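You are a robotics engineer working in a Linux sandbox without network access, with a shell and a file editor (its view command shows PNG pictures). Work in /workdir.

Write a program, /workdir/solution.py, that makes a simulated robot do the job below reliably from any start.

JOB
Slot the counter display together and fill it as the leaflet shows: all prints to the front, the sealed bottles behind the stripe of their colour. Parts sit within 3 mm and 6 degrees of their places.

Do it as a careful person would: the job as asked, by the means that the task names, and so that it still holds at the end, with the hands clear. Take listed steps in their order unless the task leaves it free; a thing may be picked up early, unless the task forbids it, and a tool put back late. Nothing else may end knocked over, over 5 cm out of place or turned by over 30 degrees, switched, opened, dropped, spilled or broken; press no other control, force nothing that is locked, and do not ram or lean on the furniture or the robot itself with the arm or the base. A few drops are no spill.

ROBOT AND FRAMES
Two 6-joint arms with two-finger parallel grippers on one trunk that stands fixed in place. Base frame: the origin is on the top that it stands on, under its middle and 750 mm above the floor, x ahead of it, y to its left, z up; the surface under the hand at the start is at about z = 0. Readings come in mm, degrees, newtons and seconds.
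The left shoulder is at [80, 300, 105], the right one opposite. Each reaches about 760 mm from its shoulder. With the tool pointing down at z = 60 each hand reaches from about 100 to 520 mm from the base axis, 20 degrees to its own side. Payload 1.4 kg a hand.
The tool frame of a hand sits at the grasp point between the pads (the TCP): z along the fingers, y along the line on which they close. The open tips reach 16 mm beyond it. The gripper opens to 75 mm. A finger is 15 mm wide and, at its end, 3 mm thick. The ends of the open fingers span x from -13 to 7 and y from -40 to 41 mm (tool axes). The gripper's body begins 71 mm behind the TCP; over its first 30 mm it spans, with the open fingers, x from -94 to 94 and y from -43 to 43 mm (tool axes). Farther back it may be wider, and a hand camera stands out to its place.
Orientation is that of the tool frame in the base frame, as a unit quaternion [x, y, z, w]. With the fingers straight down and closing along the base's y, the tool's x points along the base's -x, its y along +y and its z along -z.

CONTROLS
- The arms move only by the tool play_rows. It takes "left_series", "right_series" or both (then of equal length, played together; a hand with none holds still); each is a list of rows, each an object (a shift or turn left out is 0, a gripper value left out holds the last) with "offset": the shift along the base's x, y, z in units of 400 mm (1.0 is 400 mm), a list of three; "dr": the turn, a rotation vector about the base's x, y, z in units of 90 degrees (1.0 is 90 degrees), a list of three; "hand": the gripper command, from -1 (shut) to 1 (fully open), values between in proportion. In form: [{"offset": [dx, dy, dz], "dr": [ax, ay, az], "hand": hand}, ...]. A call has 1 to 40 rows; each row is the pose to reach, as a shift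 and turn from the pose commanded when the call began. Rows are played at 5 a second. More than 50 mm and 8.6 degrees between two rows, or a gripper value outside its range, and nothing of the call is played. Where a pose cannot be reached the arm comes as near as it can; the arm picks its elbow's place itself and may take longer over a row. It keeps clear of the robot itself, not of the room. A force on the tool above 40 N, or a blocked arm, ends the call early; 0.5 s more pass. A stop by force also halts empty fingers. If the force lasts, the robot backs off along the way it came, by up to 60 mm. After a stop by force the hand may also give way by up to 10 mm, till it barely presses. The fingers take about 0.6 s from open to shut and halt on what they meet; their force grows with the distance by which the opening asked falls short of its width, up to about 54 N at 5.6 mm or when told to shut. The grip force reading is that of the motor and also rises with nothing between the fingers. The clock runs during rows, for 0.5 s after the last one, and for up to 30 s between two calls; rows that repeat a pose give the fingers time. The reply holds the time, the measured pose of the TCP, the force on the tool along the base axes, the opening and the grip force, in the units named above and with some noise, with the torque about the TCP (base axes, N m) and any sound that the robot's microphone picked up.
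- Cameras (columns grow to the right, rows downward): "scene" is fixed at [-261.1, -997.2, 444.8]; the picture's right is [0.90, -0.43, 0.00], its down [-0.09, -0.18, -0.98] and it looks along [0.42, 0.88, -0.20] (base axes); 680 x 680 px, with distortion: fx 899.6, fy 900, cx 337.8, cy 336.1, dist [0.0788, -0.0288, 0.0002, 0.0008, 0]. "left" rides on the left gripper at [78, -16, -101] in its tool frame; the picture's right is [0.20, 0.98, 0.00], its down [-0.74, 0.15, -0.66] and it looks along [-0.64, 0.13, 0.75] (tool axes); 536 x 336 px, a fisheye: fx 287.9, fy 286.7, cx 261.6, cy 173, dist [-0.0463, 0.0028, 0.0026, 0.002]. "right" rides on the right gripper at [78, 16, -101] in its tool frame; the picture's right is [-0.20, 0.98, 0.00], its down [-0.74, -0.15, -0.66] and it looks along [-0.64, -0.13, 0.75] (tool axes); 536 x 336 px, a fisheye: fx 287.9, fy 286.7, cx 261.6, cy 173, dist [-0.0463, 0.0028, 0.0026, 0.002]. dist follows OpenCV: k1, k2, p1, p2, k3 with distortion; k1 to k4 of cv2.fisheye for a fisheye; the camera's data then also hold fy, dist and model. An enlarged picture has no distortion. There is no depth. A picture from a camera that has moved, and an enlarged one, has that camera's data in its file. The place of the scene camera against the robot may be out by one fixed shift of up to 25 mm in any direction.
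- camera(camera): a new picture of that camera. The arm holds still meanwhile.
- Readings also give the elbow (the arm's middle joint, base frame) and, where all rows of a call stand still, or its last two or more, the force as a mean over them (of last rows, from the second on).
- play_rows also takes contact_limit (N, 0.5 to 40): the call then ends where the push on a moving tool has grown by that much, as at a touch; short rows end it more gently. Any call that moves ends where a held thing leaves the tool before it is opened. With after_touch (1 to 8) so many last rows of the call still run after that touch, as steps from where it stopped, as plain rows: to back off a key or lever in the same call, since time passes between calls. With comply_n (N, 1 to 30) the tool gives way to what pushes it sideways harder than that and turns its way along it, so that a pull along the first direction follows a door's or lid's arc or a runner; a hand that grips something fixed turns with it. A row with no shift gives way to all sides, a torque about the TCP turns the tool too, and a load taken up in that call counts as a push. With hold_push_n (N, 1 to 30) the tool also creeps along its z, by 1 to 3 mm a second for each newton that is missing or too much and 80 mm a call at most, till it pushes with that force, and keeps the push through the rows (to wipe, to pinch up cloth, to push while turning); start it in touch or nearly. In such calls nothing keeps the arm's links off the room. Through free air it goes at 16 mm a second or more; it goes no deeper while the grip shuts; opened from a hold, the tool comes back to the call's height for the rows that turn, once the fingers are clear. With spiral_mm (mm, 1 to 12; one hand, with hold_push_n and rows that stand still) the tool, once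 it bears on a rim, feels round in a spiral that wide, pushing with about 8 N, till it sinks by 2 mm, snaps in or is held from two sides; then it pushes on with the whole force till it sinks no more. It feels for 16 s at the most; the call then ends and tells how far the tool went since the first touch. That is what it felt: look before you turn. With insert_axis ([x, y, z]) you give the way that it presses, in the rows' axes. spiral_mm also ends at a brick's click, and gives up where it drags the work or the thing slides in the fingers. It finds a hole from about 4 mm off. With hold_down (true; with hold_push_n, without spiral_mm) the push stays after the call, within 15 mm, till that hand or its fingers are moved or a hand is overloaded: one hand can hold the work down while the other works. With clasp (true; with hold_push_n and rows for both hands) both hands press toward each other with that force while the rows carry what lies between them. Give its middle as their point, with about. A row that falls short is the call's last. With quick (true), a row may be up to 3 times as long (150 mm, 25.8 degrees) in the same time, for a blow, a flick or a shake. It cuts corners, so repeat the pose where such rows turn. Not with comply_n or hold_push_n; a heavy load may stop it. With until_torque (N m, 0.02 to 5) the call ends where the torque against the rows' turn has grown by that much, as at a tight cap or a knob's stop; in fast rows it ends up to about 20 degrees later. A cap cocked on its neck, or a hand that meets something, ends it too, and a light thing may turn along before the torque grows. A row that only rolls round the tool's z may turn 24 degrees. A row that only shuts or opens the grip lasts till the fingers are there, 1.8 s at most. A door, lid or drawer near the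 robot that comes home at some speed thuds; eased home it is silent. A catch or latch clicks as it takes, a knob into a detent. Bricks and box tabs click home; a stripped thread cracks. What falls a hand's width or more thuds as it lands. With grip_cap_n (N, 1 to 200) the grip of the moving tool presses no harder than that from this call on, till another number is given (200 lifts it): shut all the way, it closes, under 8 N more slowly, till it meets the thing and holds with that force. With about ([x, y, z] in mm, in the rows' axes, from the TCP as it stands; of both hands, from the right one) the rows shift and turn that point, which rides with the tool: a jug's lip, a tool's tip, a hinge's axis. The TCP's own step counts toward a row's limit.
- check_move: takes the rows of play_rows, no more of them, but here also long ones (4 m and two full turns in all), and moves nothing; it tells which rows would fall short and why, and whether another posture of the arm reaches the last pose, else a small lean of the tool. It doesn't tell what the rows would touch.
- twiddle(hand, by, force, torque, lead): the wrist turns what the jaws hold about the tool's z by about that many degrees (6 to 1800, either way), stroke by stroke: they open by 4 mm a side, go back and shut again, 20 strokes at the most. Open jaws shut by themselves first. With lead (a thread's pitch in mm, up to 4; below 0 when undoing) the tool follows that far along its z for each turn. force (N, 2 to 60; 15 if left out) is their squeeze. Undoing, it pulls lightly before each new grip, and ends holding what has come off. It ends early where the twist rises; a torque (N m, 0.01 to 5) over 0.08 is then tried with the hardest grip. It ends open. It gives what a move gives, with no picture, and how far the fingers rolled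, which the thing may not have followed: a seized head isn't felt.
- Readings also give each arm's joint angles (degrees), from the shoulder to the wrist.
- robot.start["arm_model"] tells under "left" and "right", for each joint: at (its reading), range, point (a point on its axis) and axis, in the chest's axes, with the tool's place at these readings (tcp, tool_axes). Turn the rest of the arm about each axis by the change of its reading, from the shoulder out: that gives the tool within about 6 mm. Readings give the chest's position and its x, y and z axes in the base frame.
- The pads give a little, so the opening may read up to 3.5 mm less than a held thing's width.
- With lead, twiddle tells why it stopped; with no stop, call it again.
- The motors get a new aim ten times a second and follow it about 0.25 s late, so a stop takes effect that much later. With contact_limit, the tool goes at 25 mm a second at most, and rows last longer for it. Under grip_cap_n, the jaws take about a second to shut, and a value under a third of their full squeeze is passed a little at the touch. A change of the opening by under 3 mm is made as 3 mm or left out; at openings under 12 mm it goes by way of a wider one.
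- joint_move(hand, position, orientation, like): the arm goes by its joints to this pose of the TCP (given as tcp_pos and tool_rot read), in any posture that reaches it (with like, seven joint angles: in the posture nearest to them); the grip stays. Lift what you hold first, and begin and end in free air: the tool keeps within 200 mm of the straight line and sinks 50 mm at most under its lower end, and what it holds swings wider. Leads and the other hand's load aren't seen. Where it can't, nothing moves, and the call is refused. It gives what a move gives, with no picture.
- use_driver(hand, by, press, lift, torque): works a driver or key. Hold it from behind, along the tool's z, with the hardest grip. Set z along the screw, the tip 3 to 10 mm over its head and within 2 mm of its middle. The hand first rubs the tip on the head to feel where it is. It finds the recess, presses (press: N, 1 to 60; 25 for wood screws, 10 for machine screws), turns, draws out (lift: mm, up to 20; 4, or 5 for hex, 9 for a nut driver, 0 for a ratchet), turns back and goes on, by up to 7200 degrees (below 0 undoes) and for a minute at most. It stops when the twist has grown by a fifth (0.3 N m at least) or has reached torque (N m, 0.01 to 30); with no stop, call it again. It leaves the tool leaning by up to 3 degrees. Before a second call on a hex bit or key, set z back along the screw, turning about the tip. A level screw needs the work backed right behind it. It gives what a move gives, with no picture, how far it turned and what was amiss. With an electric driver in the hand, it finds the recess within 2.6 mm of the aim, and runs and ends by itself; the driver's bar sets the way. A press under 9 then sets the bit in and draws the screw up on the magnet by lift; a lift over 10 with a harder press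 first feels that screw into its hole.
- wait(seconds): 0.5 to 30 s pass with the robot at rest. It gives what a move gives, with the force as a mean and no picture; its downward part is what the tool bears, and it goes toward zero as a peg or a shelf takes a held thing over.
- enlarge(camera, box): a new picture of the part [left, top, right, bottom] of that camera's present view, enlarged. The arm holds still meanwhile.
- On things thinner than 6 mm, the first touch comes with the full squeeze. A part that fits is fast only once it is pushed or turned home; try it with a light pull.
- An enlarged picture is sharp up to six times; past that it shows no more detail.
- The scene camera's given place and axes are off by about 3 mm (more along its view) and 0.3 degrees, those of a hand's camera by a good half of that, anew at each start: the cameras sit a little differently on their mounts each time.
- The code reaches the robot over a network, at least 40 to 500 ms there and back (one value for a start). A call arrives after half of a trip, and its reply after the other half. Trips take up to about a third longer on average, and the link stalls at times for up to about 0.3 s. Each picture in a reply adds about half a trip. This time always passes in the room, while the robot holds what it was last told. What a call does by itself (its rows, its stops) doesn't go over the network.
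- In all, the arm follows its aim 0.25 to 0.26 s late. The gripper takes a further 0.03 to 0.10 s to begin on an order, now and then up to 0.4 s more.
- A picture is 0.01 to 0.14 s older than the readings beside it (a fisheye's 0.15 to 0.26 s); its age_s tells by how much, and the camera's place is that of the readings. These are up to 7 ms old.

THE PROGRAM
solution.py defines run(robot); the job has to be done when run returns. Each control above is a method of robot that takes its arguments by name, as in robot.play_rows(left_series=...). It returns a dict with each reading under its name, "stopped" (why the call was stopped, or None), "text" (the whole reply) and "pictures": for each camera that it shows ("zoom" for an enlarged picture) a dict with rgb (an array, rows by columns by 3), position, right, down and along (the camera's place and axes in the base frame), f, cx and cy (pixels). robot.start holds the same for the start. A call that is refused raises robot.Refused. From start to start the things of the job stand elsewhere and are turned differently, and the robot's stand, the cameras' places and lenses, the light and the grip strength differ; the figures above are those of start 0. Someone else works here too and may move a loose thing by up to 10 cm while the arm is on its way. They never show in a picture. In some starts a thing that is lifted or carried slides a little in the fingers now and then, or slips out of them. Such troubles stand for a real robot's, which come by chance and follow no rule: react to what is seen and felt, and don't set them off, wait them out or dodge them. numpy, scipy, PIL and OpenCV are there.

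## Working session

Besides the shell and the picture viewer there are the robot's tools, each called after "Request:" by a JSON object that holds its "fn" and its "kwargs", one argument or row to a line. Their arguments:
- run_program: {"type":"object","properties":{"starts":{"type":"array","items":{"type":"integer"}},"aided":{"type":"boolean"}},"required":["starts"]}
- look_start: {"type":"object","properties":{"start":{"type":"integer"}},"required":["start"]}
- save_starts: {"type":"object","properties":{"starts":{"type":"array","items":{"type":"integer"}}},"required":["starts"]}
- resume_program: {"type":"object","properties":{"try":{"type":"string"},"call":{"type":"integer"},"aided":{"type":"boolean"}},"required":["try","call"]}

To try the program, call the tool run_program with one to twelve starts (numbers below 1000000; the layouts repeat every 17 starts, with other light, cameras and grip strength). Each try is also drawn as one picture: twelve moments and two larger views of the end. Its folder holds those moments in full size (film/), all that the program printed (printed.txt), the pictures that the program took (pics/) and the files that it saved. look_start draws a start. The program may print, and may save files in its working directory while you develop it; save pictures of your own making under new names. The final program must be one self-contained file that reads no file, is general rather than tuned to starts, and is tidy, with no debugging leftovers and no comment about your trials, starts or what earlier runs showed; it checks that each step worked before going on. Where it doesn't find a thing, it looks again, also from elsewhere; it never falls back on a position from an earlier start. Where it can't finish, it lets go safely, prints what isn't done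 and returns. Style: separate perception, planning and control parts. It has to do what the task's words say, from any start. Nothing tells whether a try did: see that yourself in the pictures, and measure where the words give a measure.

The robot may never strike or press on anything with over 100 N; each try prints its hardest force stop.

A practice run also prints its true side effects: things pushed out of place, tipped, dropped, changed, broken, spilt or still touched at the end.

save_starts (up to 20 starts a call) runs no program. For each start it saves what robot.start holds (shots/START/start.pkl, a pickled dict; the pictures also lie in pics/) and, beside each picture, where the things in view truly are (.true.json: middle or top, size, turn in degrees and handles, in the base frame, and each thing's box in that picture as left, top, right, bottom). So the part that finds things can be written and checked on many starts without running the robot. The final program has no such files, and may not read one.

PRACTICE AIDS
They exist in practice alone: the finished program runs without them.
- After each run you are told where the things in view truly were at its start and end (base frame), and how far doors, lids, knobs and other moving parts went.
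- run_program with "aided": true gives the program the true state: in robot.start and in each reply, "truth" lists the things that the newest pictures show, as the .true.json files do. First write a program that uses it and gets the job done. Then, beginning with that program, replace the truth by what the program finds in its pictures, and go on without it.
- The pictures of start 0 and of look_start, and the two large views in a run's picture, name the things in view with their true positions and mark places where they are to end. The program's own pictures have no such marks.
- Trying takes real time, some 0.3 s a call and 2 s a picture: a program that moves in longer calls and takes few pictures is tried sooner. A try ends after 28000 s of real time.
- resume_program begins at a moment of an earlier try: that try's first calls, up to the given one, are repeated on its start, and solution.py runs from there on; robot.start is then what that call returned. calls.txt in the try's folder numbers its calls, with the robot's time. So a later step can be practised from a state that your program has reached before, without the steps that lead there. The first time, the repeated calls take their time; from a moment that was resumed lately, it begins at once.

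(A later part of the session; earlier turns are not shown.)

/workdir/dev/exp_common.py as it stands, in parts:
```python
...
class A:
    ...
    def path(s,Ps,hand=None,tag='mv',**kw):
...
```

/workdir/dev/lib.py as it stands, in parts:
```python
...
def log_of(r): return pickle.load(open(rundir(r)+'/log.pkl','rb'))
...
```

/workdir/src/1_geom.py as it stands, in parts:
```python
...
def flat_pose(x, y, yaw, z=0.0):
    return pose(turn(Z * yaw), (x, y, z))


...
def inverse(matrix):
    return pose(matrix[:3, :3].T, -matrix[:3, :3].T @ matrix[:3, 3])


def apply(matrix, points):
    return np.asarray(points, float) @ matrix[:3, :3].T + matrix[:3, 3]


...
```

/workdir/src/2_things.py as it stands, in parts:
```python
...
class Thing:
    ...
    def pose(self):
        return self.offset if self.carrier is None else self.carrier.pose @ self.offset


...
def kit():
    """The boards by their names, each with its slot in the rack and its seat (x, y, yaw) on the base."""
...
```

```bash
cd /workdir; sed -n '/STEP 3/,/STEP 4/p' runs/021_start7/trace.txt | cut -c1-170 | head -44;  sed -n '/STEP 5/,/TROUBLE/p' runs/021_start7/trace.txt | cut -c1-190 | sed -n '/GATE lsd 25/,/TROUBLE/p' | head -40; python3 dev/ev.py 021_start7 366 392
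```

```text
STEP 3 fit the right side board call 58 t 107.4
  move 59 l [436.  41. 172.] miss [-1.5  0.1  1.5 -2.8 -4.   1. ] dq [ 0.   0.1 -0.5  0.7 -0.2 -0.1] sag [ 0.1  0.1 -0.1 -0.1  0.1  0.1]
  move 60 l [437.  41. 122.] miss [-0.7 -0.  -1.9  0.2  0.  -0.3] dq [ 0.1 -0.2  0.7 -0.4  0.1 -0.2] sag [ 0.1  0.1 -0.1 -0.1  0.1  0.1]
  fit 61 rack [352.1  38.3   2.4  -0.5  -0.1  -0.3] rack 0.41 rsb 0.94 ld 0.69 lsd 0.70 rsd 0.76 fb 0.59 pt 0.84
  move 62 l [437.  41.  78.] miss [-0.  -1.1 -1.   0.1 -0.  -0.2] dq [ 0.1  0.1 -0.  -0.1  0.1 -0.1] sag [ 0.1  0.1 -0.1 -0.1  0.1  0.1]
  fit 63 rack [352.3  37.8   2.9  -0.6  -0.1  -0.3] rack 0.48 rsb 0.83 ld 0.56 lsd 0.54 rsd 0.59 fb 0.84 pt 0.00
  move 64 l [437.  41.  70.] miss [-0.3 -0.8  0.7  0.1 -0.  -0.2] dq [ 0.1  0.1 -0.3  0.3  0.1 -0.1] sag [ 0.1  0.1 -0.1 -0.1  0.1  0.1]
  grip 65 l 3.0 [ 4.7 -3.6  1.9]
  move 66 l [438.  41.  95.] miss [ 0.3 -1.  -2.2  0.  -0.1 -0.1] dq [ 0.1  0.2  0.2 -0.3  0.1  0. ] sag [ 0.1  0.1 -0.1 -0.1  0.1  0.1]
  move 67 l [291. 171. 124.] miss [ 0.3 -0.6 -1.9  0.1  0.1 -0.1] dq [ 0.1  0.2  0.3 -0.4 -0.1 -0.1] sag [ 0.1  0.1 -0.1 -0.1  0.1  0.1]
  fit 68 base [295.  239.3   0.6  -0.2   0.1  -0. ] base 0.90 lsb 0.52 rsb 0.66
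    at [-2.2 -1.1 53.1 -2.2 -1.7 53.2] rot [ 0.8 -0.1 -0.4] hand [ -1.8   1.2  58.   -0.2 -19.6   0.1] F [ 3.6 -1.5  1.8]
  move 69 l [294. 173. 121.] miss [ 0.1 -0.2 -2.   0.1 -0.  -0.1] dq [ 0.1  0.1  0.4 -0.4  0.1  0. ] sag [ 0.1  0.1 -0.1 -0.1  0.1  0.1]
  move 70 l [293. 173. 122.] miss [-0.4  0.3 -0.6  0.2  0.1 -0.1] dq [0.  0.1 0.1 0.1 0.1 0. ] sag [ 0.1  0.1 -0.4  0.2  0.   0. ]
  fit 71 base [295.1 238.9   0.6  -0.3  -0.   -0. ] base 0.83 lsb 0.00 rsb 0.68
    at [-0.9  1.  51.5 -0.9  1.1 51.3] rot [0.5 0.1 0.1] hand [ -1.2   1.   57.9  -0.3 -19.4   0.1] F [-1.9  0.8 -2.6]
  move 72 l [295. 172. 116.] miss [ 0.9 -0.6  1.5  0.1 -0.3  0.1] dq [ 0.1  0.  -0.3  0.1  0.2  0.1] sag [ 0.1  0.1 -0.4  0.2  0.   0. ]
  move 73 l [295. 172. 116.] miss [ 0.8 -0.6  1.5  0.1 -0.3  0.1] dq [ 0.1 -0.  -0.3  0.1  0.2  0.1] sag [-0.   0.1 -0.2  0.1 -0.1 -0. ]
  move 74 l [295. 172. 116.] miss [ 0.9 -0.3  1.5 -0.2 -0.2 -0.2] dq [-0.1 -0.  -0.3  0.  -0.2 -0.3] sag [-0.1  0.1  0.   0.1 -0.2 -0.1]
  fit 75 base [294.3 238.5   0.7  -0.2   0.2   0. ] base 0.81 lsb 0.00 rsb 0.64
    at [ 1.   0.1 44.3  1.  -0.2 45.1] rot [-0.3 -0.6 -0.2] hand [ -0.6   1.   58.1  -0.3 -19.1   0. ] F [ 0.8 -3.   4.7]
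  move 76 l [295. 173. 116.] miss [ 1.   0.8  1.5 -0.3 -0.7 -0.2] dq [-0.2 -0.6  0.3 -0.5 -0.1 -0.4] sag [-0.1  0.1  0.   0.1 -0.2 -0.1]
  move 77 l [295. 172. 116.] miss [ 1.1 -0.1  1.7  0.1 -0.3 -0.2] dq [ 0.  -0.  -0.3  0.1  0.2 -0.2] sag [ 0.   0.4 -0.1  0.3 -0.2  0.1]
  move 78 l [294. 171. 116.] miss [ 0.5 -0.9  1.5 -0.2 -0.4 -0.1] dq [ 0.2 -0.2 -0.1 -0.1  0.1  0.1] sag [ 0.   0.4  0.1  0.3 -0.3  0.3]
  fit 79 base [293.8 238.2   1.2   0.1   0.3  -0.1] base 0.83 lsb 0.00 rsb 0.71
    at [ 1.3 -0.4 43.9  1.3 -0.3 45.1] rot [-0.3 -0.8  0.1] hand [ -0.2   1.   58.3  -0.3 -18.8   0. ] F [ 1.2 -1.7  5.4]
  move 80 l [295. 171. 116.] miss [ 1.1 -0.2  1.5 -0.2 -0.5  0.1] dq [-0.  -0.2 -0.1 -0.2  0.1  0.1] sag [ 0.   0.4  0.1  0.3 -0.3  0.3]
  move 81 l [295. 171. 116.] miss [ 1.3  0.3  1.3 -0.  -0.5  0.2] dq [-0.1 -0.2 -0.1 -0.2  0.2  0. ] sag [ 0.   0.6  0.1  0.4 -0.4  0.2]
  move 82 l [295. 171. 116.] miss [ 1.4  0.1  1.  -0.2 -0.5  0.2] dq [-0.1 -0.1 -0.1 -0.2  0.1  0. ] sag [ 0.1  0.7  0.2  0.5 -0.5  0.2]
  fit 83 base [293.7 238.6   1.    0.1   0.4   0. ] base 0.81 lsb 0.00 rsb 0.70
    at [ 1.5 -0.3 44.3  1.5 -0.3 45.2] rot [-0.2 -0.6  0. ] hand [ -0.1   0.9  58.4  -0.3 -18.6  -0. ] F [-0.2  1.4  4. ]
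  move 84 l [296. 170. 117.] miss [ 1.2 -0.8  1.8  0.  -0.4 -0.1] dq [ 0.1 -0.  -0.3 -0.   0.2  0. ] sag [ 0.1  0.7  0.2  0.5 -0.5  0.2]
  move 85 l [296. 171. 116.] miss [ 1.2 -0.7  1.7 -0.  -0.4  0. ] dq [ 0.1 -0.  -0.3 -0.   0.2  0. ] sag [-0.   0.7  0.4  0.5 -0.6  0.2]
  move 86 l [296. 171. 116.] miss [ 1.3 -0.6  1.5 -0.  -0.4 -0. ] dq [ 0.1 -0.  -0.3 -0.   0.2  0. ] sag [-0.1  0.7  0.5  0.5 -0.7  0.2]
  fit 87 base [293.7 238.6   1.2   0.2   0.4   0. ] base 0.78 lsb 0.00 rsb 0.72
    at [ 1.9 -0.3 44.3  1.9 -0.3 45.2] rot [-0.1 -0.6  0. ] hand [ -0.    0.9  58.5  -0.3 -18.3  -0. ] F [ 0.6 -0.4  5.3]
  move 88 l [296. 170. 116.] miss [ 1.4 -0.6  1.3 -0.1 -0.6  0. ] dq [ 0.1 -0.2 -0.  -0.3  0.2  0.1] sag [-0.1  0.7  0.5  0.5 -0.7  0.2]
  move 89 l [296. 171. 116.] miss [ 1.4 -0.5  1.3 -0.  -0.5  0.1] dq [ 0.  -0.2 -0.1 -0.3  0.2  0.1] sag [-0.1  0.9  0.6  0.7 -0.8  0.1]
  move 90 l [296. 170. 116.] miss [ 1.3 -0.6  1.2 -0.  -0.5 -0. ] dq [ 0.  -0.1 -0.1 -0.2  0.1 -0. ] sag [-0.2  1.   0.6  0.9 -0.9  0.1]
  fit 91 base [293.3 238.4   0.9   0.3   0.5   0. ] base 0.80 lsb 0.00 rsb 0.72
    at [ 2.2 -0.2 44.3  2.2 -0.3 45.4] rot [-0.1 -0.7 -0. ] hand [ -0.    0.9  58.6  -0.3 -18.1  -0. ] F [-0.9 -0.1  5.9]
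  move 92 l [296. 171. 115.] miss [ 1.6 -0.1 13.9 -0.6 -1.6 -0.2] dq [ 0.  -1.5 -1.7  1.4  0.2 -0.2] sag [-0.2  1.   0.6  0.9 -0.9  0.1]
  fit 93 base [293.4 238.2   0.6   0.2   0.5  -0.1] base 0.82 lsb 0.00 rsb 0.71
    at [ 2.9 -0.5 42.7  2.9 -0.5 45.2] rot [-0.4 -1.7 -0. ] hand [ -0.1   0.8  58.7  -0.3 -17.9  -0. ] F [-3.1 -0.4 16.3]
  GATE lsd 25 calls 6
  move 371 l [271. 263.  70.] miss [ 0.7 -0.   0.8 -0.  -0.2 -0.1] dq [ 0.  -0.1 -0.1 -0.  -0.  -0.1] sag [ 0.1 -0.1 -0.3  0.1  0.   0.1]
  move 372 l [271. 263.  69.] miss [ 0.6  0.   0.6  0.  -0.1 -0.2] dq [ 0.  -0.  -0.1 -0.  -0.  -0.3] sag [ 0.1 -0.1 -0.2  0.1  0.   0.2]
  move 373 l [271. 263.  69.] miss [ 0.6  0.1  0.4 -0.  -0.1  0.1] dq [ 0.   0.  -0.1 -0.   0.1  0. ] sag [ 0.1 -0.  -0.2  0.1  0.1  0.4]
  fit 374 base [294.6 239.9  -0.1  -0.1   0.2  -0.5] base 0.63 lsb 0.89 rsb 0.00 ld 0.59 lsd 0.57
  best_of 374 lsd 1 0.55 [ 0.   0.  -0.1 -0.   0.1  0.1]
    at [ 0.1 -0.2 11.9  0.1  0.1 11.9] rot [ 0.1 -0.   0.2] hand [-24.9   0.3  45.2   0.2 -16.    0. ] F [-0.2  0.4  1.1]
  move 375 l [271. 263.  60.] miss [ 0.4 -0.4  5.1 -0.  -0.3  0.2] dq [ 0.1 -0.4 -0.9  1.1  0.1  0.3] sag [ 0.1 -0.  -0.2  0.1  0.1  0.4]
  fit 376 base [294.9 239.5  -0.3  -0.3   0.4  -0.3] base 0.66 lsb 0.84 rsb 0.00 ld 0.58 lsd 0.39
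  best_of 376 lsd 1 0.39 [ 0.1  0.  -0.2 -0.   0.1 -0. ]
    at [-0.1 -0.1  3.1 -0.1 -0.1  3.5] rot [ 0.2 -0.3 -0. ] hand [-24.9   0.3  45.2   0.2 -16.    0.1] F [ 0.4 -1.4  6.4]
  GATE lsd 8 calls 6
  move 377 l [271. 263.  60.] miss [ 0.1 -0.1  8.2 -0.1 -0.3  0.1] dq [-0.  -0.8 -1.3  1.8 -0.   0.1] sag [ 0.1 -0.  -0.2  0.1  0.1  0.4]
  fit 378 base [294.8 239.4  -0.3  -0.3   0.4  -0.3] base 0.65 lsb 0.84 rsb 0.00 ld 0.58 lsd 0.37
  best_of 378 lsd 1 0.37 [ 0.  -0.  -0.1 -0.   0.  -0. ]
    at [-0.1 -0.2  3.1 -0.1 -0.   3.5] rot [ 0.  -0.3  0.1] hand [-24.9   0.3  45.2   0.1 -16.    0.1] F [-3.2 -2.1  9.8]
  move 379 l [270. 262.  59.] miss [-0.6 -0.1 10.2  0.  -0.5 -0. ] dq [ 0.1 -1.2 -1.5  2.3  0.1  0.1] sag [ 0.1 -0.  -0.2  0.1  0.1  0.4]
  fit 380 base [295.2 239.1  -0.5  -0.3   0.4  -0.3] base 0.66 lsb 0.83 rsb 0.00 ld 0.59 lsd 0.39
  best_of 380 lsd 1 0.39 [ 0.4  0.   0.   0.1 -0.8 -0. ]
    at [-0.3 -0.1  2.3 -0.3 -0.   2.6] rot [-0.  -0.2  0.1] hand [-25.2   0.3  45.    0.2 -16.    0.1] F [-3.6  0.  12.6]
  move 381 l [270. 263.  59.] miss [-0.5  0.7 13.3 -0.1 -0.4  0.2] dq [-0.2 -1.3 -2.1  3.1 -0.1 -0. ] sag [ 0.1 -0.  -0.2  0.1  0.1  0.4]
  fit 382 base [295.5 239.8  -0.7  -0.2   0.4  -0.2] base 0.64 lsb 0.83 rsb 0.00 ld 0.76 lsd 0.38
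  best_of 382 lsd 1 0.39 [ 0.4  0.1  0.1  0.1 -0.8 -0. ]
    at [-0.3 -0.1  2.4 -0.3 -0.1  2.8] rot [-0.1 -0.3  0.1] hand [-25.2   0.2  45.    0.2 -16.    0.1] F [-2.9  0.7 15.9]
  move 383 l [270. 263.  59.] miss [-0.8  0.6  3.9 -0.1 -0.5  0.1] dq [-0.2 -0.8 -0.3  0.7 -0.1 -0.1] sag [ 0.1 -0.  -0.2  0.1  0.1  0.4]
  move 385 l [270. 263.  85.] miss [ 0.3  0.  -0.4 -0.  -0.1  0.2] dq [-0.1  0.1  0.1 -0.2 -0.   0.1] sag [ 0.1 -0.  -0.2  0.1  0.1  0.4]
  fit 386 base [294.7 240.5  -0.1   0.1   0.2  -0. ] base 0.86 lsb 0.85 rsb 0.70 ld 0.56
  best_of 386 lsd 2 0.46 [-0.3  0.4  3.1  0.7 -0.5  0.1]
  TROUBLE 386 Trouble('it does not sit in its place')
  GATE lsd 25 calls 10
  move 415 l [270. 263.  66.] miss [ 0.8  0.2 -0.1  0.   0.2 -0.1] dq [-0.1  0.5 -0.4  0.2 -0.  -0.2] sag [ 0.1  0.2 -0.4  0.1  0.1  0. ]
  fit 416 base [294.8 239.8   0.1  -0.3   0.3  -0.2] base 0.70 lsb 0.88 rsb 0.00 ld 0.58 lsd 0.57
  best_of 416 lsd 1 0.59 [ 0.5  0.  -0.2  0.1 -0.6 -0. ]
    at [-0.   0.7 11.5 -0.   0.6 10.9] rot [ 0.4  0.4 -0.1] hand [-26.2   0.2  42.9   0.2 -14.6  -0. ] F [ 0.3 -1.8  2.1]
  move 417 l [269. 263.  58.] miss [-0.2 -0.3  4.8 -0.1 -0.2 -0.2] dq [ 0.  -0.5 -0.8  1.1 -0.1 -0.1] sag [ 0.1  0.2 -0.4  0.1  0.1  0. ]
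  fit 418 base [295.1 239.4  -0.   -0.3   0.3  -0.4] base 0.66 lsb 0.84 rsb 0.00 ld 0.58 lsd 0.39
  best_of 418 lsd 1 0.41 [ 0.5  0.1 -0.2  0.2 -0.7 -0.1]
    at [-0.5 -0.1  2.9 -0.5 -0.1  2.8] rot [0.  0.1 0. ] hand [-26.2   0.2  42.8   0.2 -14.6  -0. ] F [-0.9 -0.2  7.3]
  GATE lsd 8 calls 4
  move 419 l [269. 262.  58.] miss [-0.3 -0.4  7.8 -0.1 -0.1  0.1] dq [ 0.1 -0.6 -1.4  1.9  0.   0.2] sag [ 0.1  0.2 -0.4  0.1  0.1  0. ]
367 play open 1.9 | sd2 294,263,62 y0 t1; ld3 297,241,37 y-90 t11
369 play open 1.9 | sd2 294,263,50 y0 t1; ld3 295,241,37 y-90 t5
371 play open 1.9 | sd2 295,263,47 y0 t1; ld3 295,241,37 y-90 t6
372 play open 1.9 | sd2 295,263,46 y0 t1
375 play open 1.9 | sd2 295,263,38 y0 t1; ld3 294,241,37 y-90 t1
379 play open 1.9 | sd2 294,263,37 y0 t1; ld3 294,241,37 y-90 t0
384 play open 14.0 | sd2 294,263,37 y0 t0
```

```bash
cd /workdir/dev; OMP_NUM_THREADS=1 python3 lib.py 021_start7 1.3 $(grep -E "^  fit (6[7-9]|7[0-9]) base" ../runs/021_start7/trace.txt | awk '{print $2}' | head -2) 386 $(grep -E "^  fit 38[0-3] base" ../runs/021_start7/trace.txt | awk '{print $2}' | head -1) 2>&1 | tail -3
```

```text
(no output)
```

View /workdir/v/a.png

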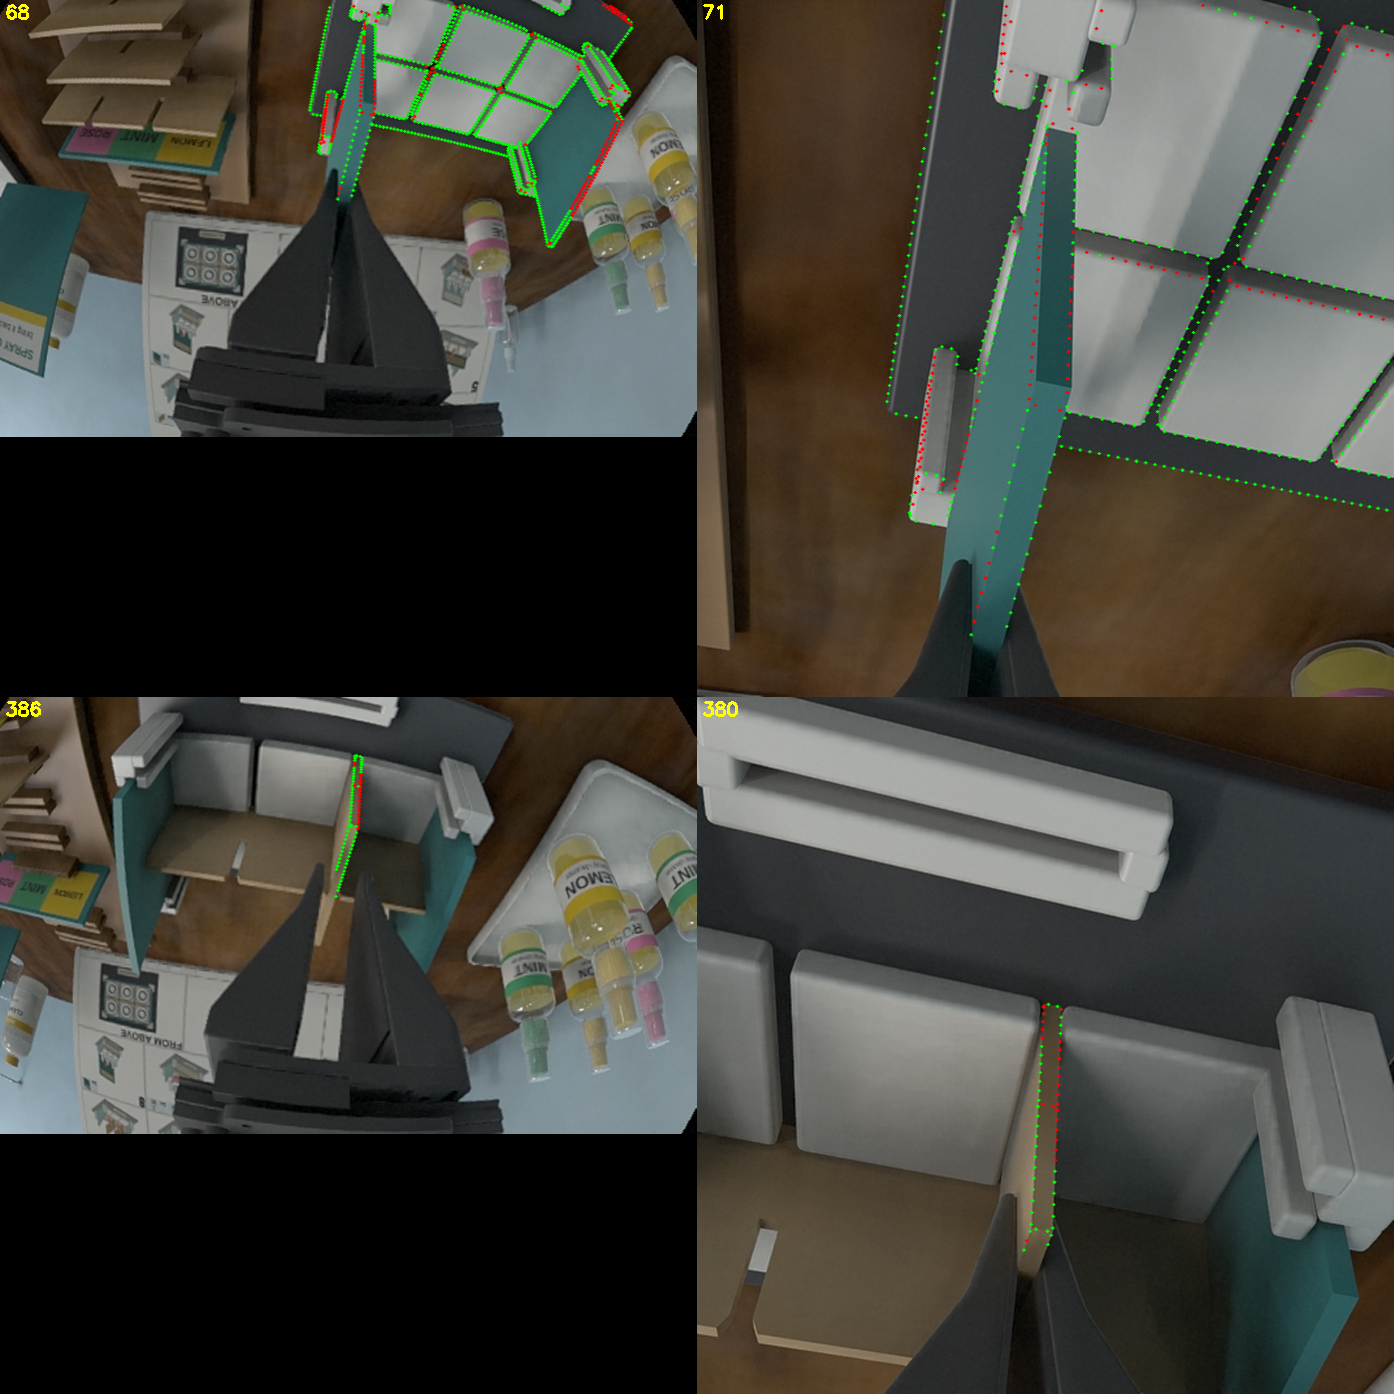

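```bash
cd /workdir/dev; cat > t31.py <<'E'
# in-hand estimate against truth
from lib import *
K=kit()
NAMES={'left side board':'sloped side','right side board':'sloped side','long divider':'long div','left short divider':'short div','right short divider':'short div','front board':'front board','sign':'sign','price ticket':'ticket'}
def truths(L):
    return {e[1]:e[3]['truth'] for e in L if e[0]!='fit' and 'truth' in e[3]}
def base_true(TR):
    for n in sorted(TR):
        for t in TR[n]:
            if t['name']=='display base': return flat_pose(*(np.array(t['centre'][:2])+10*np.array([np.cos(np.radians(t['yaw']+90)),np.sin(np.radians(t['yaw']+90))])),t['yaw']+90)
def miss(TR,B,n,name,rel):
    bottle='bottle' in name
    c=apply(B@rel,(0,0,60.2 if bottle else K[name].height/2))
    ts=[t for t in TR[n] if (name.split()[0]+' spray' if bottle else NAMES[name]) in t['name']]
    if not ts: return None
    t=min(ts,key=lambda t:np.linalg.norm(t['centre']-c)); return c-t['centre']
if __name__=='__main__':
  for d in sorted(glob.glob('/workdir/runs/%s_start*'%sys.argv[1]),key=lambda d:int(d.split('start')[-1])):
    r=os.path.basename(d); L=log_of(r); TR=truths(L); B=base_true(TR); rows={}; k=0; last=None
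    for e in L:
        if e[0]!='fit' or e[2]['after'][0]['name']!='base' or e[2]['after'][-1]['carrier']!='camera': continue
        a=e[2]['after']; m=miss(TR,B,e[1],a[-1]['name'],inverse(a[0]['pose'])@a[-1]['pose'])
        if a[-1]['name']!=last: k+=1; last=a[-1]['name']
        if m is not None: rows.setdefault((k,last),[]).append(m)
    print(r[4:],' '.join('%s(%.1f %.1f %.1f)'%(''.join(w[0] for w in n.split()),*np.median(v[:6],0)) for (k,n),v in rows.items()))
E
OMP_NUM_THREADS=1 python3 t31.py 021; python3 - <<'E'
import json,glob
for f in sorted(glob.glob('/workdir/shots/*/pics/000_scene.json'))[:20]:
    d=json.load(open(f)); print(f.split('/')[3],[round(v) for v in d['position']],[round(v,2) for v in d['along']],round(d['f']))
E
```

```text
start0 lsb(-0.4 0.1 0.0) rsb(-1.1 0.3 0.2) ld(0.0 -0.6 -0.3) lsd(-0.3 0.2 -0.4) rsd(0.1 -0.1 -0.2) fb(-0.5 0.4 0.9) rb(2.2 0.3 -3.2) mb(2.9 -0.7 -3.6) lb(2.6 -0.8 -1.2) rb(2.8 0.2 -4.3) mb(3.1 -0.7 -3.7) lb(3.8 -0.9 -4.5) s(-0.3 -0.0 0.7) pt(0.2 0.5 -0.9)
start2 lsb(-0.2 0.0 -0.1) rsb(0.4 0.6 -0.3) ld(-0.1 0.2 0.5) lsd(-0.3 0.1 0.1) rsd(0.1 0.2 0.1) fb(-0.4 0.6 1.1) rb(3.3 1.5 -2.7) mb(3.8 -0.6 -6.1) lb(5.0 -0.2 -6.1) rb(2.0 0.4 -2.9) mb(1.5 0.1 -2.5) lb(1.1 0.2 -1.1) s(-0.4 0.9 6.3)
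start3 lsb(-0.3 0.2 0.3) rsb(0.0 -0.3 0.2) ld(-0.0 -0.1 0.3) lsd(0.2 -0.5 -0.4) rsd(0.0 0.3 -0.6) fb(-0.5 0.5 0.9) rb(1.7 1.1 -2.4) mb(2.3 -0.9 -4.5) lb(1.8 -1.4 -0.8) rb(2.1 0.5 -3.2) mb(2.4 -0.2 -4.0) lb(1.3 -0.0 -2.2) s(-0.5 -0.4 -0.7) pt(-0.6 -0.4 0.1)
start4 lsb(-1.7 -0.2 1.4) rsb(-0.6 0.4 0.9) ld(-0.5 0.1 0.1) lsd(-0.6 -0.2 0.9) rsd(-0.2 -0.4 0.6) fb(-0.7 0.5 0.8) rb(3.1 0.5 -5.4) mb(2.8 -0.2 -4.6) lb(2.0 -1.2 -1.5) rb(3.7 0.7 -5.9) mb(4.4 -2.5 -5.5)
start5 lsb(-0.6 -0.0 -0.4) rsb(-0.5 0.2 0.1) ld(-0.6 0.1 1.0) lsd(-1.0 -0.0 0.8) rsd(1.4 0.4 -1.3) fb(-0.3 0.4 1.2) rb(0.7 1.3 0.8) mb(3.0 -0.2 -5.7) lb(3.0 -0.5 -1.9) rb(2.2 0.5 -4.4) mb(2.5 0.3 -4.4) lb(2.8 0.4 -4.7) s(-0.4 -0.3 -0.2) pt(-0.4 -0.1 0.4)
start6 lsb(-0.7 -0.1 0.2) rsb(-0.4 0.6 0.4) ld(-0.4 0.5 0.9) lsd(-0.1 -0.0 0.3) rsd(0.1 -0.2 -0.4) fb(-0.4 0.8 1.6) rb(1.8 1.4 0.3) mb(1.6 -0.1 -4.1) lb(1.9 0.1 -1.4) rb(1.8 0.4 -1.6) mb(2.1 0.3 -2.4) lb(2.0 0.1 -2.8) s(-0.8 -0.3 0.7) pt(0.5 -0.8 0.2)
start7 lsb(-0.7 -0.4 0.6) rsb(-2.7 -0.5 5.2) ld(-0.4 0.4 0.1) lsd(-0.2 -0.4 0.7) rsd(-0.3 -0.1 -0.1) fb(-0.9 2.1 5.3) rb(1.9 0.1 -3.7) mb(1.4 -0.0 -2.8) lb(2.1 -0.7 -3.1) rb(-0.1 -0.1 0.7) mb(1.6 -0.7 -2.2) lb(1.2 0.4 -1.2) s(-0.1 0.6 1.2) pt(-0.5 0.6 -0.5)
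start8 lsb(-0.1 0.5 -0.0) rsb(0.7 0.5 -0.7) ld(0.0 -0.2 0.0) lsd(0.5 -0.4 -0.8) rsd(0.3 0.1 -1.0) fb(-0.7 0.8 2.8) rb(2.2 0.5 -3.1) mb(2.3 -0.5 -3.7) lb(3.3 -0.2 -1.9) rb(0.5 -0.2 -0.4) mb(0.9 0.3 -1.8) lb(-0.3 0.3 1.6) s(-0.5 -0.5 -0.2) pt(-0.0 -0.8 -1.1)
start9 lsb(-1.6 -0.3 1.8) rsb(-0.3 0.6 -0.2) ld(-0.3 -0.2 -0.5) lsd(-0.7 -0.3 -1.0) rsd(1.2 0.1 3.9) fb(-0.4 0.4 1.1) rb(1.1 0.2 -1.6) mb(2.4 0.1 -3.6) lb(1.8 -1.4 -0.8) rb(1.6 0.2 -2.1) mb(1.2 -0.5 -1.8) lb(1.6 -0.3 -1.7) s(-0.6 0.5 1.6) pt(-0.1 -0.4 -0.9)
start10 lsb(0.4 0.9 -1.8) rsb(-0.1 0.8 0.0) ld(-0.1 0.4 0.9) lsd(0.4 0.6 -0.8) rsd(0.1 0.5 0.5) fb(-0.3 0.5 0.9) rb(2.0 0.1 -1.2) mb(1.4 -0.6 -1.7) lb(2.9 -0.6 -2.7) rb(1.8 0.0 -2.9) mb(2.3 0.2 -4.1) lb(2.8 0.3 -3.5) s(-0.2 0.4 3.4) pt(0.1 -0.2 -1.2)
start11 lsb(-0.7 0.3 -0.6) rsb(-1.1 0.1 1.2) ld(-0.6 0.1 0.8) lsd(-0.3 -0.2 0.7) rsd(-0.6 -0.0 1.2) fb(-0.5 0.6 1.1) rb(1.5 1.2 -1.5) mb(1.2 -0.7 -3.2) lb(1.6 -2.1 -1.3) rb(1.3 0.5 -1.5) mb(1.9 -0.0 -3.4) lb(0.7 0.0 -1.2) s(-0.9 -0.9 -2.1) pt(-0.1 -0.7 -0.2)
start12 
0 [-261, -997, 445] [0.42, 0.88, -0.2] 900
1 [147, 48, 1048] [0.1, 0.13, -0.99] 616
10 [-80, 38, 616] [0.54, 0.26, -0.8] 290
11 [-41, 326, 1352] [0.22, -0.1, -0.97] 873
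12 [-80, 23, 611] [0.52, 0.15, -0.84] 284
13 [-144, 417, 1336] [0.29, -0.17, -0.94] 900
14 [-81, 28, 611] [0.51, 0.18, -0.84] 299
15 [-112, -413, 797] [0.39, 0.64, -0.67] 787
16 [-74, 43, 627] [0.61, 0.31, -0.73] 304
2 [-123, -361, 860] [0.41, 0.6, -0.69] 900
3 [-99, 255, 1412] [0.24, -0.05, -0.97] 815
4 [30, -11, 1016] [0.27, 0.19, -0.94] 532
5 [13, -404, 848] [0.28, 0.62, -0.73] 750
6 [-37, 385, 1380] [0.22, -0.13, -0.97] 900
7 [155, -535, 776] [0.1, 0.67, -0.74] 720
8 [-75, 40, 623] [0.59, 0.28, -0.76] 304
9 [-32, 317, 1378] [0.21, -0.1, -0.97] 899
```

```bash
cd /workdir/dev; cat > t32.py <<'E'
# true centre of the held thing in the read tool frame, per call
from lib import *
r=sys.argv[1]; a,b=int(sys.argv[2]),int(sys.argv[3]); side=sys.argv[4] if len(sys.argv)>4 else 'left'
for name,n,kw,rep in log_of(r):
    if name!='play_rows' or not a<=n<=b: continue
    T=pose(Rotation.from_quat(rep[side+'_tool_rot']).as_matrix(),rep[side+'_tcp_pos'])
    t=min((t for t in rep['truth'] if t.get('yaw') is not None),key=lambda t:np.linalg.norm(apply(inverse(T),t['centre'])-(0,0,20)))
    print(n,t['name'],t['centre'],t['tilt'],apply(inverse(T),t['centre']).round(1),rep[side+'_opening'],rep[side+'_grasp_force'],rep[side+'_contact_force'])
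E
python3 t32.py 021_start7 62 78; grep -n "STEP 7" -A22 ../runs/021_start7/trace.txt | cut -c1-170;  python3 t32.py 021_start7 472 490; python3 t32.py 021_start7 348 372
```

```text
62 sloped side board [437.0, 40.0, 51.0] 0 [ 3.  -0.8 24.5] 24.0 0.2 [10.0, -5.2, 2.2]
64 sloped side board [437.0, 40.0, 51.0] 0 [-0.  -1.  16.4] 24.0 0.1 [4.0, -2.6, 1.4]
65 sloped side board [437.0, 40.0, 51.0] 0 [-0.4 -1.6 14.9] 3.0 57.9 [4.7, -3.6, 1.9]
66 sloped side board [437.0, 40.0, 77.0] 1 [-0.  -1.8 15.4] 3.0 58.2 [-5.9, 2.7, -2.0]
67 sloped side board [292.0, 171.0, 102.0] 1 [ 5.8 -3.2 18.5] 3.0 58.0 [3.6, -1.5, 1.8]
69 sloped side board [295.0, 173.0, 99.0] 1 [ 5.3 -3.9 18.1] 3.0 57.8 [-0.2, -0.4, 0.6]
70 sloped side board [295.0, 174.0, 100.0] 0 [ 4.9 -3.4 18.7] 3.0 58.1 [-1.9, 0.8, -2.6]
72 sloped side board [296.0, 172.0, 94.0] 1 [ 5.5 -4.1 18.2] 3.0 58.0 [0.8, -3.2, 4.3]
73 sloped side board [296.0, 172.0, 94.0] 1 [ 5.4 -4.1 18.2] 3.0 58.6 [1.6, -2.8, 3.4]
74 sloped side board [296.0, 173.0, 94.0] 1 [ 5.5 -3.3 18.2] 3.0 58.0 [0.8, -3.0, 4.7]
76 sloped side board [297.0, 173.0, 94.0] 1 [ 4.3 -2.4 18.8] 3.0 57.6 [-2.6, 2.2, -0.5]
77 sloped side board [297.0, 172.0, 94.0] 0 [ 4.3 -2.7 19.1] 3.0 57.8 [-1.3, 2.3, 0.1]
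78 sloped side board [297.0, 172.0, 94.0] 1 [ 4.3 -3.  18.8] 3.0 58.3 [1.2, -1.7, 5.4]
647:STEP 7 fit the front board call 468 t 604.4
648-  move 469 l [369.  41. 170.] miss [-0.9 -1.5 -0.1 -1.6 -2.5  0.5] dq [ 0.3  0.  -0.  -0.1  0.2  0.5] sag [ 0.4  0.  -0.3  0.   0.1  0.3]
649-  move 470 l [369.  40. 110.] miss [-0.3 -2.8 -0.5  0.2 -0.3 -0. ] dq [ 0.5  0.4 -0.4 -0.   0.4  0.4] sag [ 0.4  0.  -0.3  0.   0.1  0.3]
650-  fit 471 rack [352.4  37.3   2.6  -0.6  -0.1  -0.2] rack 0.51 fb 0.73 pt 0.75
651-  move 472 l [368.  43.  64.] miss [-1.1 -1.9 -2.8  0.3  0.1 -0. ] dq [ 0.4  0.5 -0.1 -0.1  0.2  0.3] sag [ 0.4  0.  -0.3  0.   0.1  0.3]
652-  move 473 l [369.  45.  65.] miss [-0.6 -0.4 -1.1  0.3  0.   0.1] dq [ 0.2  0.1  0.1 -0.1  0.2  0.2] sag [ 0.2 -0.2 -0.2  0.1 -0.1  0. ]
653-  fit 474 rack [352.9  36.8   3.   -0.7  -0.1  -0.2] rack 0.57 fb 0.71 pt 0.75
654-  move 475 l [369.  44.  55.] miss [-0.7 -0.3 -0.5 -0.1 -0.1  0.1] dq [ 0.1 -0.2  0.4 -0.4 -0.1  0.2] sag [ 0.2 -0.2 -0.2  0.1 -0.1  0. ]
655-  grip 476 l 3.0 [ 1.5 -1.1  2.3]
656-  move 477 l [369.  44.  83.] miss [-0.5 -0.7 -0.5 -0.2 -0.2 -0.4] dq [ 0.1 -0.2  0.5 -0.5  0.  -0.2] sag [ 0.2 -0.2 -0.2  0.1 -0.1  0. ]
657-  move 478 l [245. 248. 123.] miss [ 0.1  2.  -0.2  0.3  0.1  0.1] dq [-0.3 -0.   0.1  0.1  0.3 -0.3] sag [ 0.2 -0.2 -0.2  0.1 -0.1  0. ]
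658-  fit 479 base [293.3 239.3  -0.1   0.3   0.4  -0.2] base 0.71 lsb 0.78 rsb 0.80 ld 0.60 lsd 0.36 rsd 0.38 fb 0.61
659-    at [-2.6 -3.9 67.  -2.6 -3.8 67.6] rot [ 0.5 -0.3  0. ] hand [ -6.9   0.8  43.8   0.1 -11.6  -0.1] F [ 1.7 -1.2  1. ]
660-  move 480 l [244. 248. 118.] miss [-1.3  1.9 -0.4  0.1  0.1  0. ] dq [-0.4 -0.4  0.4  0.1 -0.  -0.5] sag [ 0.2 -0.2 -0.2  0.1 -0.1  0. ]
661-  move 481 l [246. 245. 119.] miss [ 0.6 -0.6  1.  -0.  -0.  -0.2] dq [ 0.1  0.1 -0.3  0.2  0.  -0. ] sag [ 0.4 -0.  -0.4  0.  -0.1  0.3]
662-  fit 482 base [293.8 239.2   0.6   0.2   0.2  -0.3] base 0.79 lsb 0.36 rsb 0.80 ld 0.57 lsd 0.37 rsd 0.45 fb 0.70
663-    at [-0.1 -3.5 61.4 -0.1 -3.8 61.8] rot [ 0.1 -0.2 -0.1] hand [ -6.4   0.9  44.4  -0.1 -11.1  -0. ] F [-2.2  2.9 -2.9]
664-  move 483 l [246. 245. 103.] miss [ 0.4 -0.  -0.1 -0.1 -0.1 -0. ] dq [-0.2 -0.   0.1 -0.1 -0.2 -0.2] sag [ 0.4 -0.  -0.4  0.  -0.1  0.3]
665-  fit 484 base [294.1 239.2   0.4   0.2   0.2  -0.2] base 0.86 lsb 0.21 rsb 0.75 ld 0.47 lsd 0.40 rsd 0.61 fb 0.76
666-    at [-0.2 -3.5 45.1 -0.2 -3.5 45.7] rot [ 0.1 -0.3 -0. ] hand [ -6.6   0.9  44.8  -0.1 -10.9  -0.1] F [2.  2.2 2. ]
667-  move 485 l [250. 245. 102.] miss [-0.1 -0.5  0.7  0.1  0.2 -0.2] dq [ 0.2  0.3 -0.4  0.4  0.1  0. ] sag [ 0.4 -0.  -0.4  0.  -0.1  0.3]
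668-  move 486 l [249. 246. 100.] miss [-0.5  0.2 -0.9 -0.1  0.   0.3] dq [-0.1 -0.1  0.3 -0.2 -0.1  0.1] sag [ 0.3 -0.2 -0.2 -0.2 -0.1  0.3]
669-  move 487 l [249. 246. 100.] miss [-0.5  0.4 -0.7 -0.   0.1  0.1] dq [-0.1 -0.1  0.3 -0.1 -0.  -0. ] sag [ 0.4 -0.2 -0.4 -0.1 -0.   0.3]
472 striped front board [369.0, 40.0, 34.0] 0 [-3.6  0.1 28.3] 24.0 0.1 [4.3, -3.6, 2.0]
473 striped front board [369.0, 40.0, 34.0] 0 [-4.7 -0.3 30.2] 24.0 0.0 [2.3, -3.6, 0.8]
475 striped front board [369.0, 40.0, 34.0] 0 [-6.2 -1.  20.4] 24.0 0.1 [0.1, 0.6, 2.2]
476 striped front board [369.0, 40.0, 34.0] 0 [-6.7 -1.3 18.9] 3.0 57.9 [1.5, -1.1, 2.3]
477 striped front board [369.0, 39.0, 63.0] 0 [-6.8 -1.4 19.5] 3.0 57.7 [-0.8, 1.3, -2.5]
478 striped front board [245.0, 241.0, 104.0] 0 [-5.5 -0.  19.1] 3.0 58.2 [1.7, -1.2, 1.0]
480 striped front board [243.0, 241.0, 93.0] 1 [-3.5 -0.2 24.1] 3.0 58.5 [1.0, 1.6, 2.6]
481 striped front board [245.0, 238.0, 94.0] 1 [-4.  -0.1 24.6] 3.0 58.3 [-2.2, 2.9, -2.9]
483 striped front board [245.0, 238.0, 78.0] 0 [-4.4  0.1 24.6] 3.0 57.9 [2.0, 2.2, 2.0]
485 striped front board [249.0, 239.0, 77.0] 1 [-4.2  0.2 24. ] 3.0 58.1 [1.4, -0.4, 0.9]
486 striped front board [248.0, 239.0, 75.0] 1 [-4.9 -0.5 24.6] 3.0 58.3 [2.2, -1.3, 0.8]
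487 striped front board [248.0, 239.0, 75.0] 1 [-4.1 -0.2 24.6] 3.0 57.9 [-0.3, 2.0, -2.6]
489 striped front board [248.0, 239.0, 76.0] 1 [-4.4 -0.5 24.5] 3.0 58.0 [-0.3, 1.2, -2.8]
490 striped front board [248.0, 239.0, 76.0] 1 [-3.6 -0.1 24.9] 3.0 57.8 [0.1, 3.2, -1.5]
348 short divider [300.0, 40.0, 33.0] 3 [-19.6  -1.7  34.6] 24.0 0.1 [-0.6, -0.4, 1.4]
349 short divider [300.0, 40.0, 33.0] 3 [-20.2  -1.7  35.3] 24.0 0.1 [0.1, -1.0, -1.7]
351 short divider [300.0, 40.0, 33.0] 3 [-21.6  -2.3  25.6] 24.0 0.1 [-0.1, -0.2, 1.6]
352 short divider [300.0, 40.0, 33.0] 3 [-23.4  -2.5  24.5] 24.0 0.1 [1.7, -1.6, 1.0]
353 short divider [300.0, 40.0, 33.0] 3 [-21.6  -1.7  26.6] 24.0 0.0 [2.0, -0.9, -0.9]
354 short divider [301.0, 40.0, 33.0] 0 [-21.5  -0.9  26.5] 2.2 58.0 [-1.1, 1.2, -0.6]
355 short divider [301.0, 40.0, 59.0] 1 [-21.9  -0.6  27. ] 2.2 57.6 [-0.9, 1.1, -2.2]
356 short divider [293.0, 263.0, 104.0] 0 [-19.3  -1.9  23.7] 2.2 57.3 [3.8, -1.6, 2.1]
358 short divider [293.0, 264.0, 98.0] 1 [-19.7  -1.4  23.6] 2.2 58.1 [2.2, -2.2, 2.4]
360 short divider [293.0, 264.0, 90.0] 0 [-20.    0.3  23.3] 2.2 58.3 [0.2, 1.5, 2.3]
361 short divider [293.0, 263.0, 90.0] 0 [-19.8  -0.5  23.4] 2.2 58.4 [-1.8, 2.3, -0.1]
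363 short divider [293.0, 263.0, 76.0] 0 [-20.5  -0.3  23.9] 2.2 57.7 [3.1, 1.4, 0.8]
365 short divider [292.0, 263.0, 62.0] 2 [-18.5  -0.7  26.3] 1.9 57.4 [0.8, 1.3, 1.5]
367 short divider [294.0, 263.0, 62.0] 1 [-18.6  -1.4  26.4] 1.9 57.9 [2.9, -1.3, 1.5]
369 short divider [294.0, 263.0, 50.0] 1 [-18.4  -1.3  26.5] 1.9 57.5 [1.9, -1.7, 2.5]
371 short divider [295.0, 263.0, 47.0] 1 [-18.7  -1.   25.6] 1.9 57.8 [-0.6, -1.0, 3.7]
372 short divider [295.0, 263.0, 46.0] 1 [-18.7  -0.9  26.3] 1.9 57.8 [-0.8, 0.3, 1.8]
```

```bash
cd /workdir; nproc; free -g | head -2; for s in 0 3 7 9 8; do echo start $s; awk '/^STEP/{s=$2} /    at \[/ && s>=2 && s<=7 {n[s]++; if(n[s]==1||n[s]==3||n[s]==6) {i=index($0,"hand"); j=index($0," F "); printf "%s %s\n", s, substr($0,i,j-i)}}' runs/021_start$s/trace.txt | paste - - - ; done
```

```text
2
               total        used        free      shared  buff/cache   available
Mem:               3           0           3           0           0           3
start 0
2 hand [ -3.1   0.   59.2   0.4 -20.    0.1]	2 hand [ -3.3  -0.1  58.7   0.2 -20.    0.1]	3 hand [ -3.3  -0.   58.9   0.4 -20.1   0. ]
3 hand [ -3.3  -0.2  58.6   0.2 -19.9   0.1]	3 hand [ -3.3  -0.2  58.5   0.2 -19.6   0. ]	4 hand [-4.8 -0.1 44.2  0.2 -9.8  0.1]
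4 hand [-4.6 -0.2 43.9  0.3 -9.5  0.1]	4 hand [-4.4 -0.1 43.5  0.3 -9.2  0.2]	5 hand [-25.7  -0.   43.    0.1 -15.    0. ]
5 hand [-25.6  -0.2  42.8   0.2 -15.    0.1]	5 hand [-25.8  -0.2  42.6   0.3 -14.9   0.1]	6 hand [-26.1   0.   43.4   0.1 -15.    0.1]
6 hand [-26.2  -0.2  43.2   0.3 -14.9   0.1]	6 hand [-26.8  -0.3  42.5  -0.2 -11.7   0. ]	7 hand [ -8.8   0.3  43.7   0.2 -11.9   0.3]
7 hand [ -7.6   0.2  42.8   0.2 -11.8   0.1]	7 hand [ -7.2   0.2  42.2   0.1 -11.6   0. ]	
start 3
2 hand [ -2.3  -0.4  58.    0.2 -19.7   0.2]	2 hand [ -2.2  -0.5  57.7   0.3 -19.6   0.1]	2 hand [ -1.9  -0.5  57.6   0.3 -19.6   0.1]
3 hand [ -3.4  -0.4  58.1   0.3 -19.6   0.2]	3 hand [ -2.6  -0.6  58.1   0.2 -19.2   0.1]	4 hand [ -4.1  -0.3  43.3   0.1 -10.1   0. ]
4 hand [-4.  -0.6 43.1  0.2 -9.6  0.1]	4 hand [-3.7 -0.5 43.4  1.4 -9.1  0.1]	5 hand [-24.   -0.4  44.2   0.7 -15.7   0.3]
5 hand [-24.3  -0.6  44.1   0.5 -14.8   0.6]	5 hand [-24.2  -0.6  44.1   0.6 -14.7   0.6]	6 hand [-25.8  -0.5  44.3   0.2 -14.9   0.1]
6 hand [-25.8  -0.6  44.1   0.3 -14.9   0.1]	6 hand [-26.   -0.7  44.2   0.5 -14.6   0. ]	7 hand [ -7.4  -0.1  45.1   0.5 -11.9   0.2]
7 hand [ -7.1  -0.3  44.2   0.2 -11.7   0.1]	7 hand [ -6.8  -0.2  43.6   0.2 -11.5  -0. ]	
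start 7
2 hand [ -3.3   0.2  58.6   0.3 -20.   -0. ]	2 hand [ -3.3   0.   58.2   0.3 -19.8  -0.1]	3 hand [ -1.8   1.2  58.   -0.2 -19.6   0.1]
3 hand [ -0.6   1.   58.1  -0.3 -19.1   0. ]	3 hand [ -0.    0.9  58.5  -0.3 -18.3  -0. ]	4 hand [-5.5  0.1 41.3  0.2 -9.9 -0.2]
4 hand [-5.6 -0.1 41.1  0.2 -9.6 -0.1]	4 hand [-5.4 -0.1 41.2  0.2 -9.6 -0.1]	5 hand [-25.9   0.3  45.4   0.1 -15.    0. ]
5 hand [-26.4  -0.   44.8   0.2 -15.    0.1]	5 hand [-24.9   0.3  45.2   0.2 -16.    0.1]	6 hand [-25.2   0.1  44.6   0.1 -15.    0. ]
6 hand [-25.5  -0.1  44.2   0.2 -14.9   0.1]	6 hand [-25.3   0.1  44.3   0.4 -14.5   0.8]	7 hand [ -6.9   0.8  43.8   0.1 -11.6  -0.1]
7 hand [ -6.6   0.9  44.8  -0.1 -10.9  -0.1]	7 hand [ -6.9   0.7  45.9  -0.  -10.6  -0.1]	
start 9
2 hand [ -3.    0.4  57.8   0.2 -19.5   0. ]	2 hand [ -2.8   0.3  57.7  -0.  -19.4   0.1]	2 hand [ -2.7   0.2  57.7  -0.  -19.2  -0. ]
3 hand [ -3.3   0.   59.2   0.2 -19.9  -0.1]	3 hand [ -2.9  -0.2  58.9   0.1 -19.7  -0.1]	4 hand [-4.5  0.  43.1  0.  -9.9 -0.1]
4 hand [-4.6 -0.2 42.8  0.1 -9.6 -0. ]	4 hand [-4.6 -0.2 42.7  0.2 -9.5 -0.1]	5 hand [-26.1   0.1  43.4   0.1 -15.    0. ]
5 hand [-26.    0.   43.3   0.5 -15.8   0.3]	5 hand [-26.    0.   43.3   0.5 -15.9   0.4]	6 hand [-24.9   0.2  44.7  -0.1 -14.9   0. ]
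6 hand [-24.8   0.1  44.2  -0.6 -14.1   0.3]	6 hand [-22.7   0.5  44.8  -0.2 -16.3   0.2]	7 hand [ -7.1   0.3  45.    0.3 -11.9  -0.1]
7 hand [ -6.6   0.2  44.   -0.  -11.9  -0.2]	7 hand [ -6.3   0.2  43.4  -0.1 -11.7  -0.2]	
start 8
2 hand [ -2.9  -0.4  57.5   0.4 -19.8  -0. ]	2 hand [ -2.8  -0.6  57.    0.2 -19.5  -0. ]	3 hand [ -2.7  -0.4  58.2   0.4 -19.8   0. ]
3 hand [ -2.4  -0.6  57.8   0.2 -19.6   0. ]	4 hand [-3.3 -0.2 43.8  0.2 -9.6 -0.1]	4 hand [-3.3 -0.4 43.4  0.4 -9.3 -0.3]
4 hand [-3.1 -0.5 43.4  0.5 -9.2 -0.3]	5 hand [-24.7  -0.4  43.6   0.2 -14.8   0.1]	5 hand [-25.5  -0.4  44.    0.6 -15.    1. ]
5 hand [-25.5  -0.4  44.    0.6 -15.    1. ]	6 hand [-27.5  -0.4  42.6   0.  -15.    0. ]	6 hand [-27.4  -0.6  42.4   0.2 -14.9   0.1]
6 hand [-27.4  -0.6  42.4   0.3 -14.9   0. ]	7 hand [ -5.    0.3  45.5   0.  -11.4  -0.1]	7 hand [ -5.4   0.   45.8  -0.3 -11.4  -0.1]
7 hand [ -5.6  -0.1  46.3  -0.3 -11.5  -0.1]		
```

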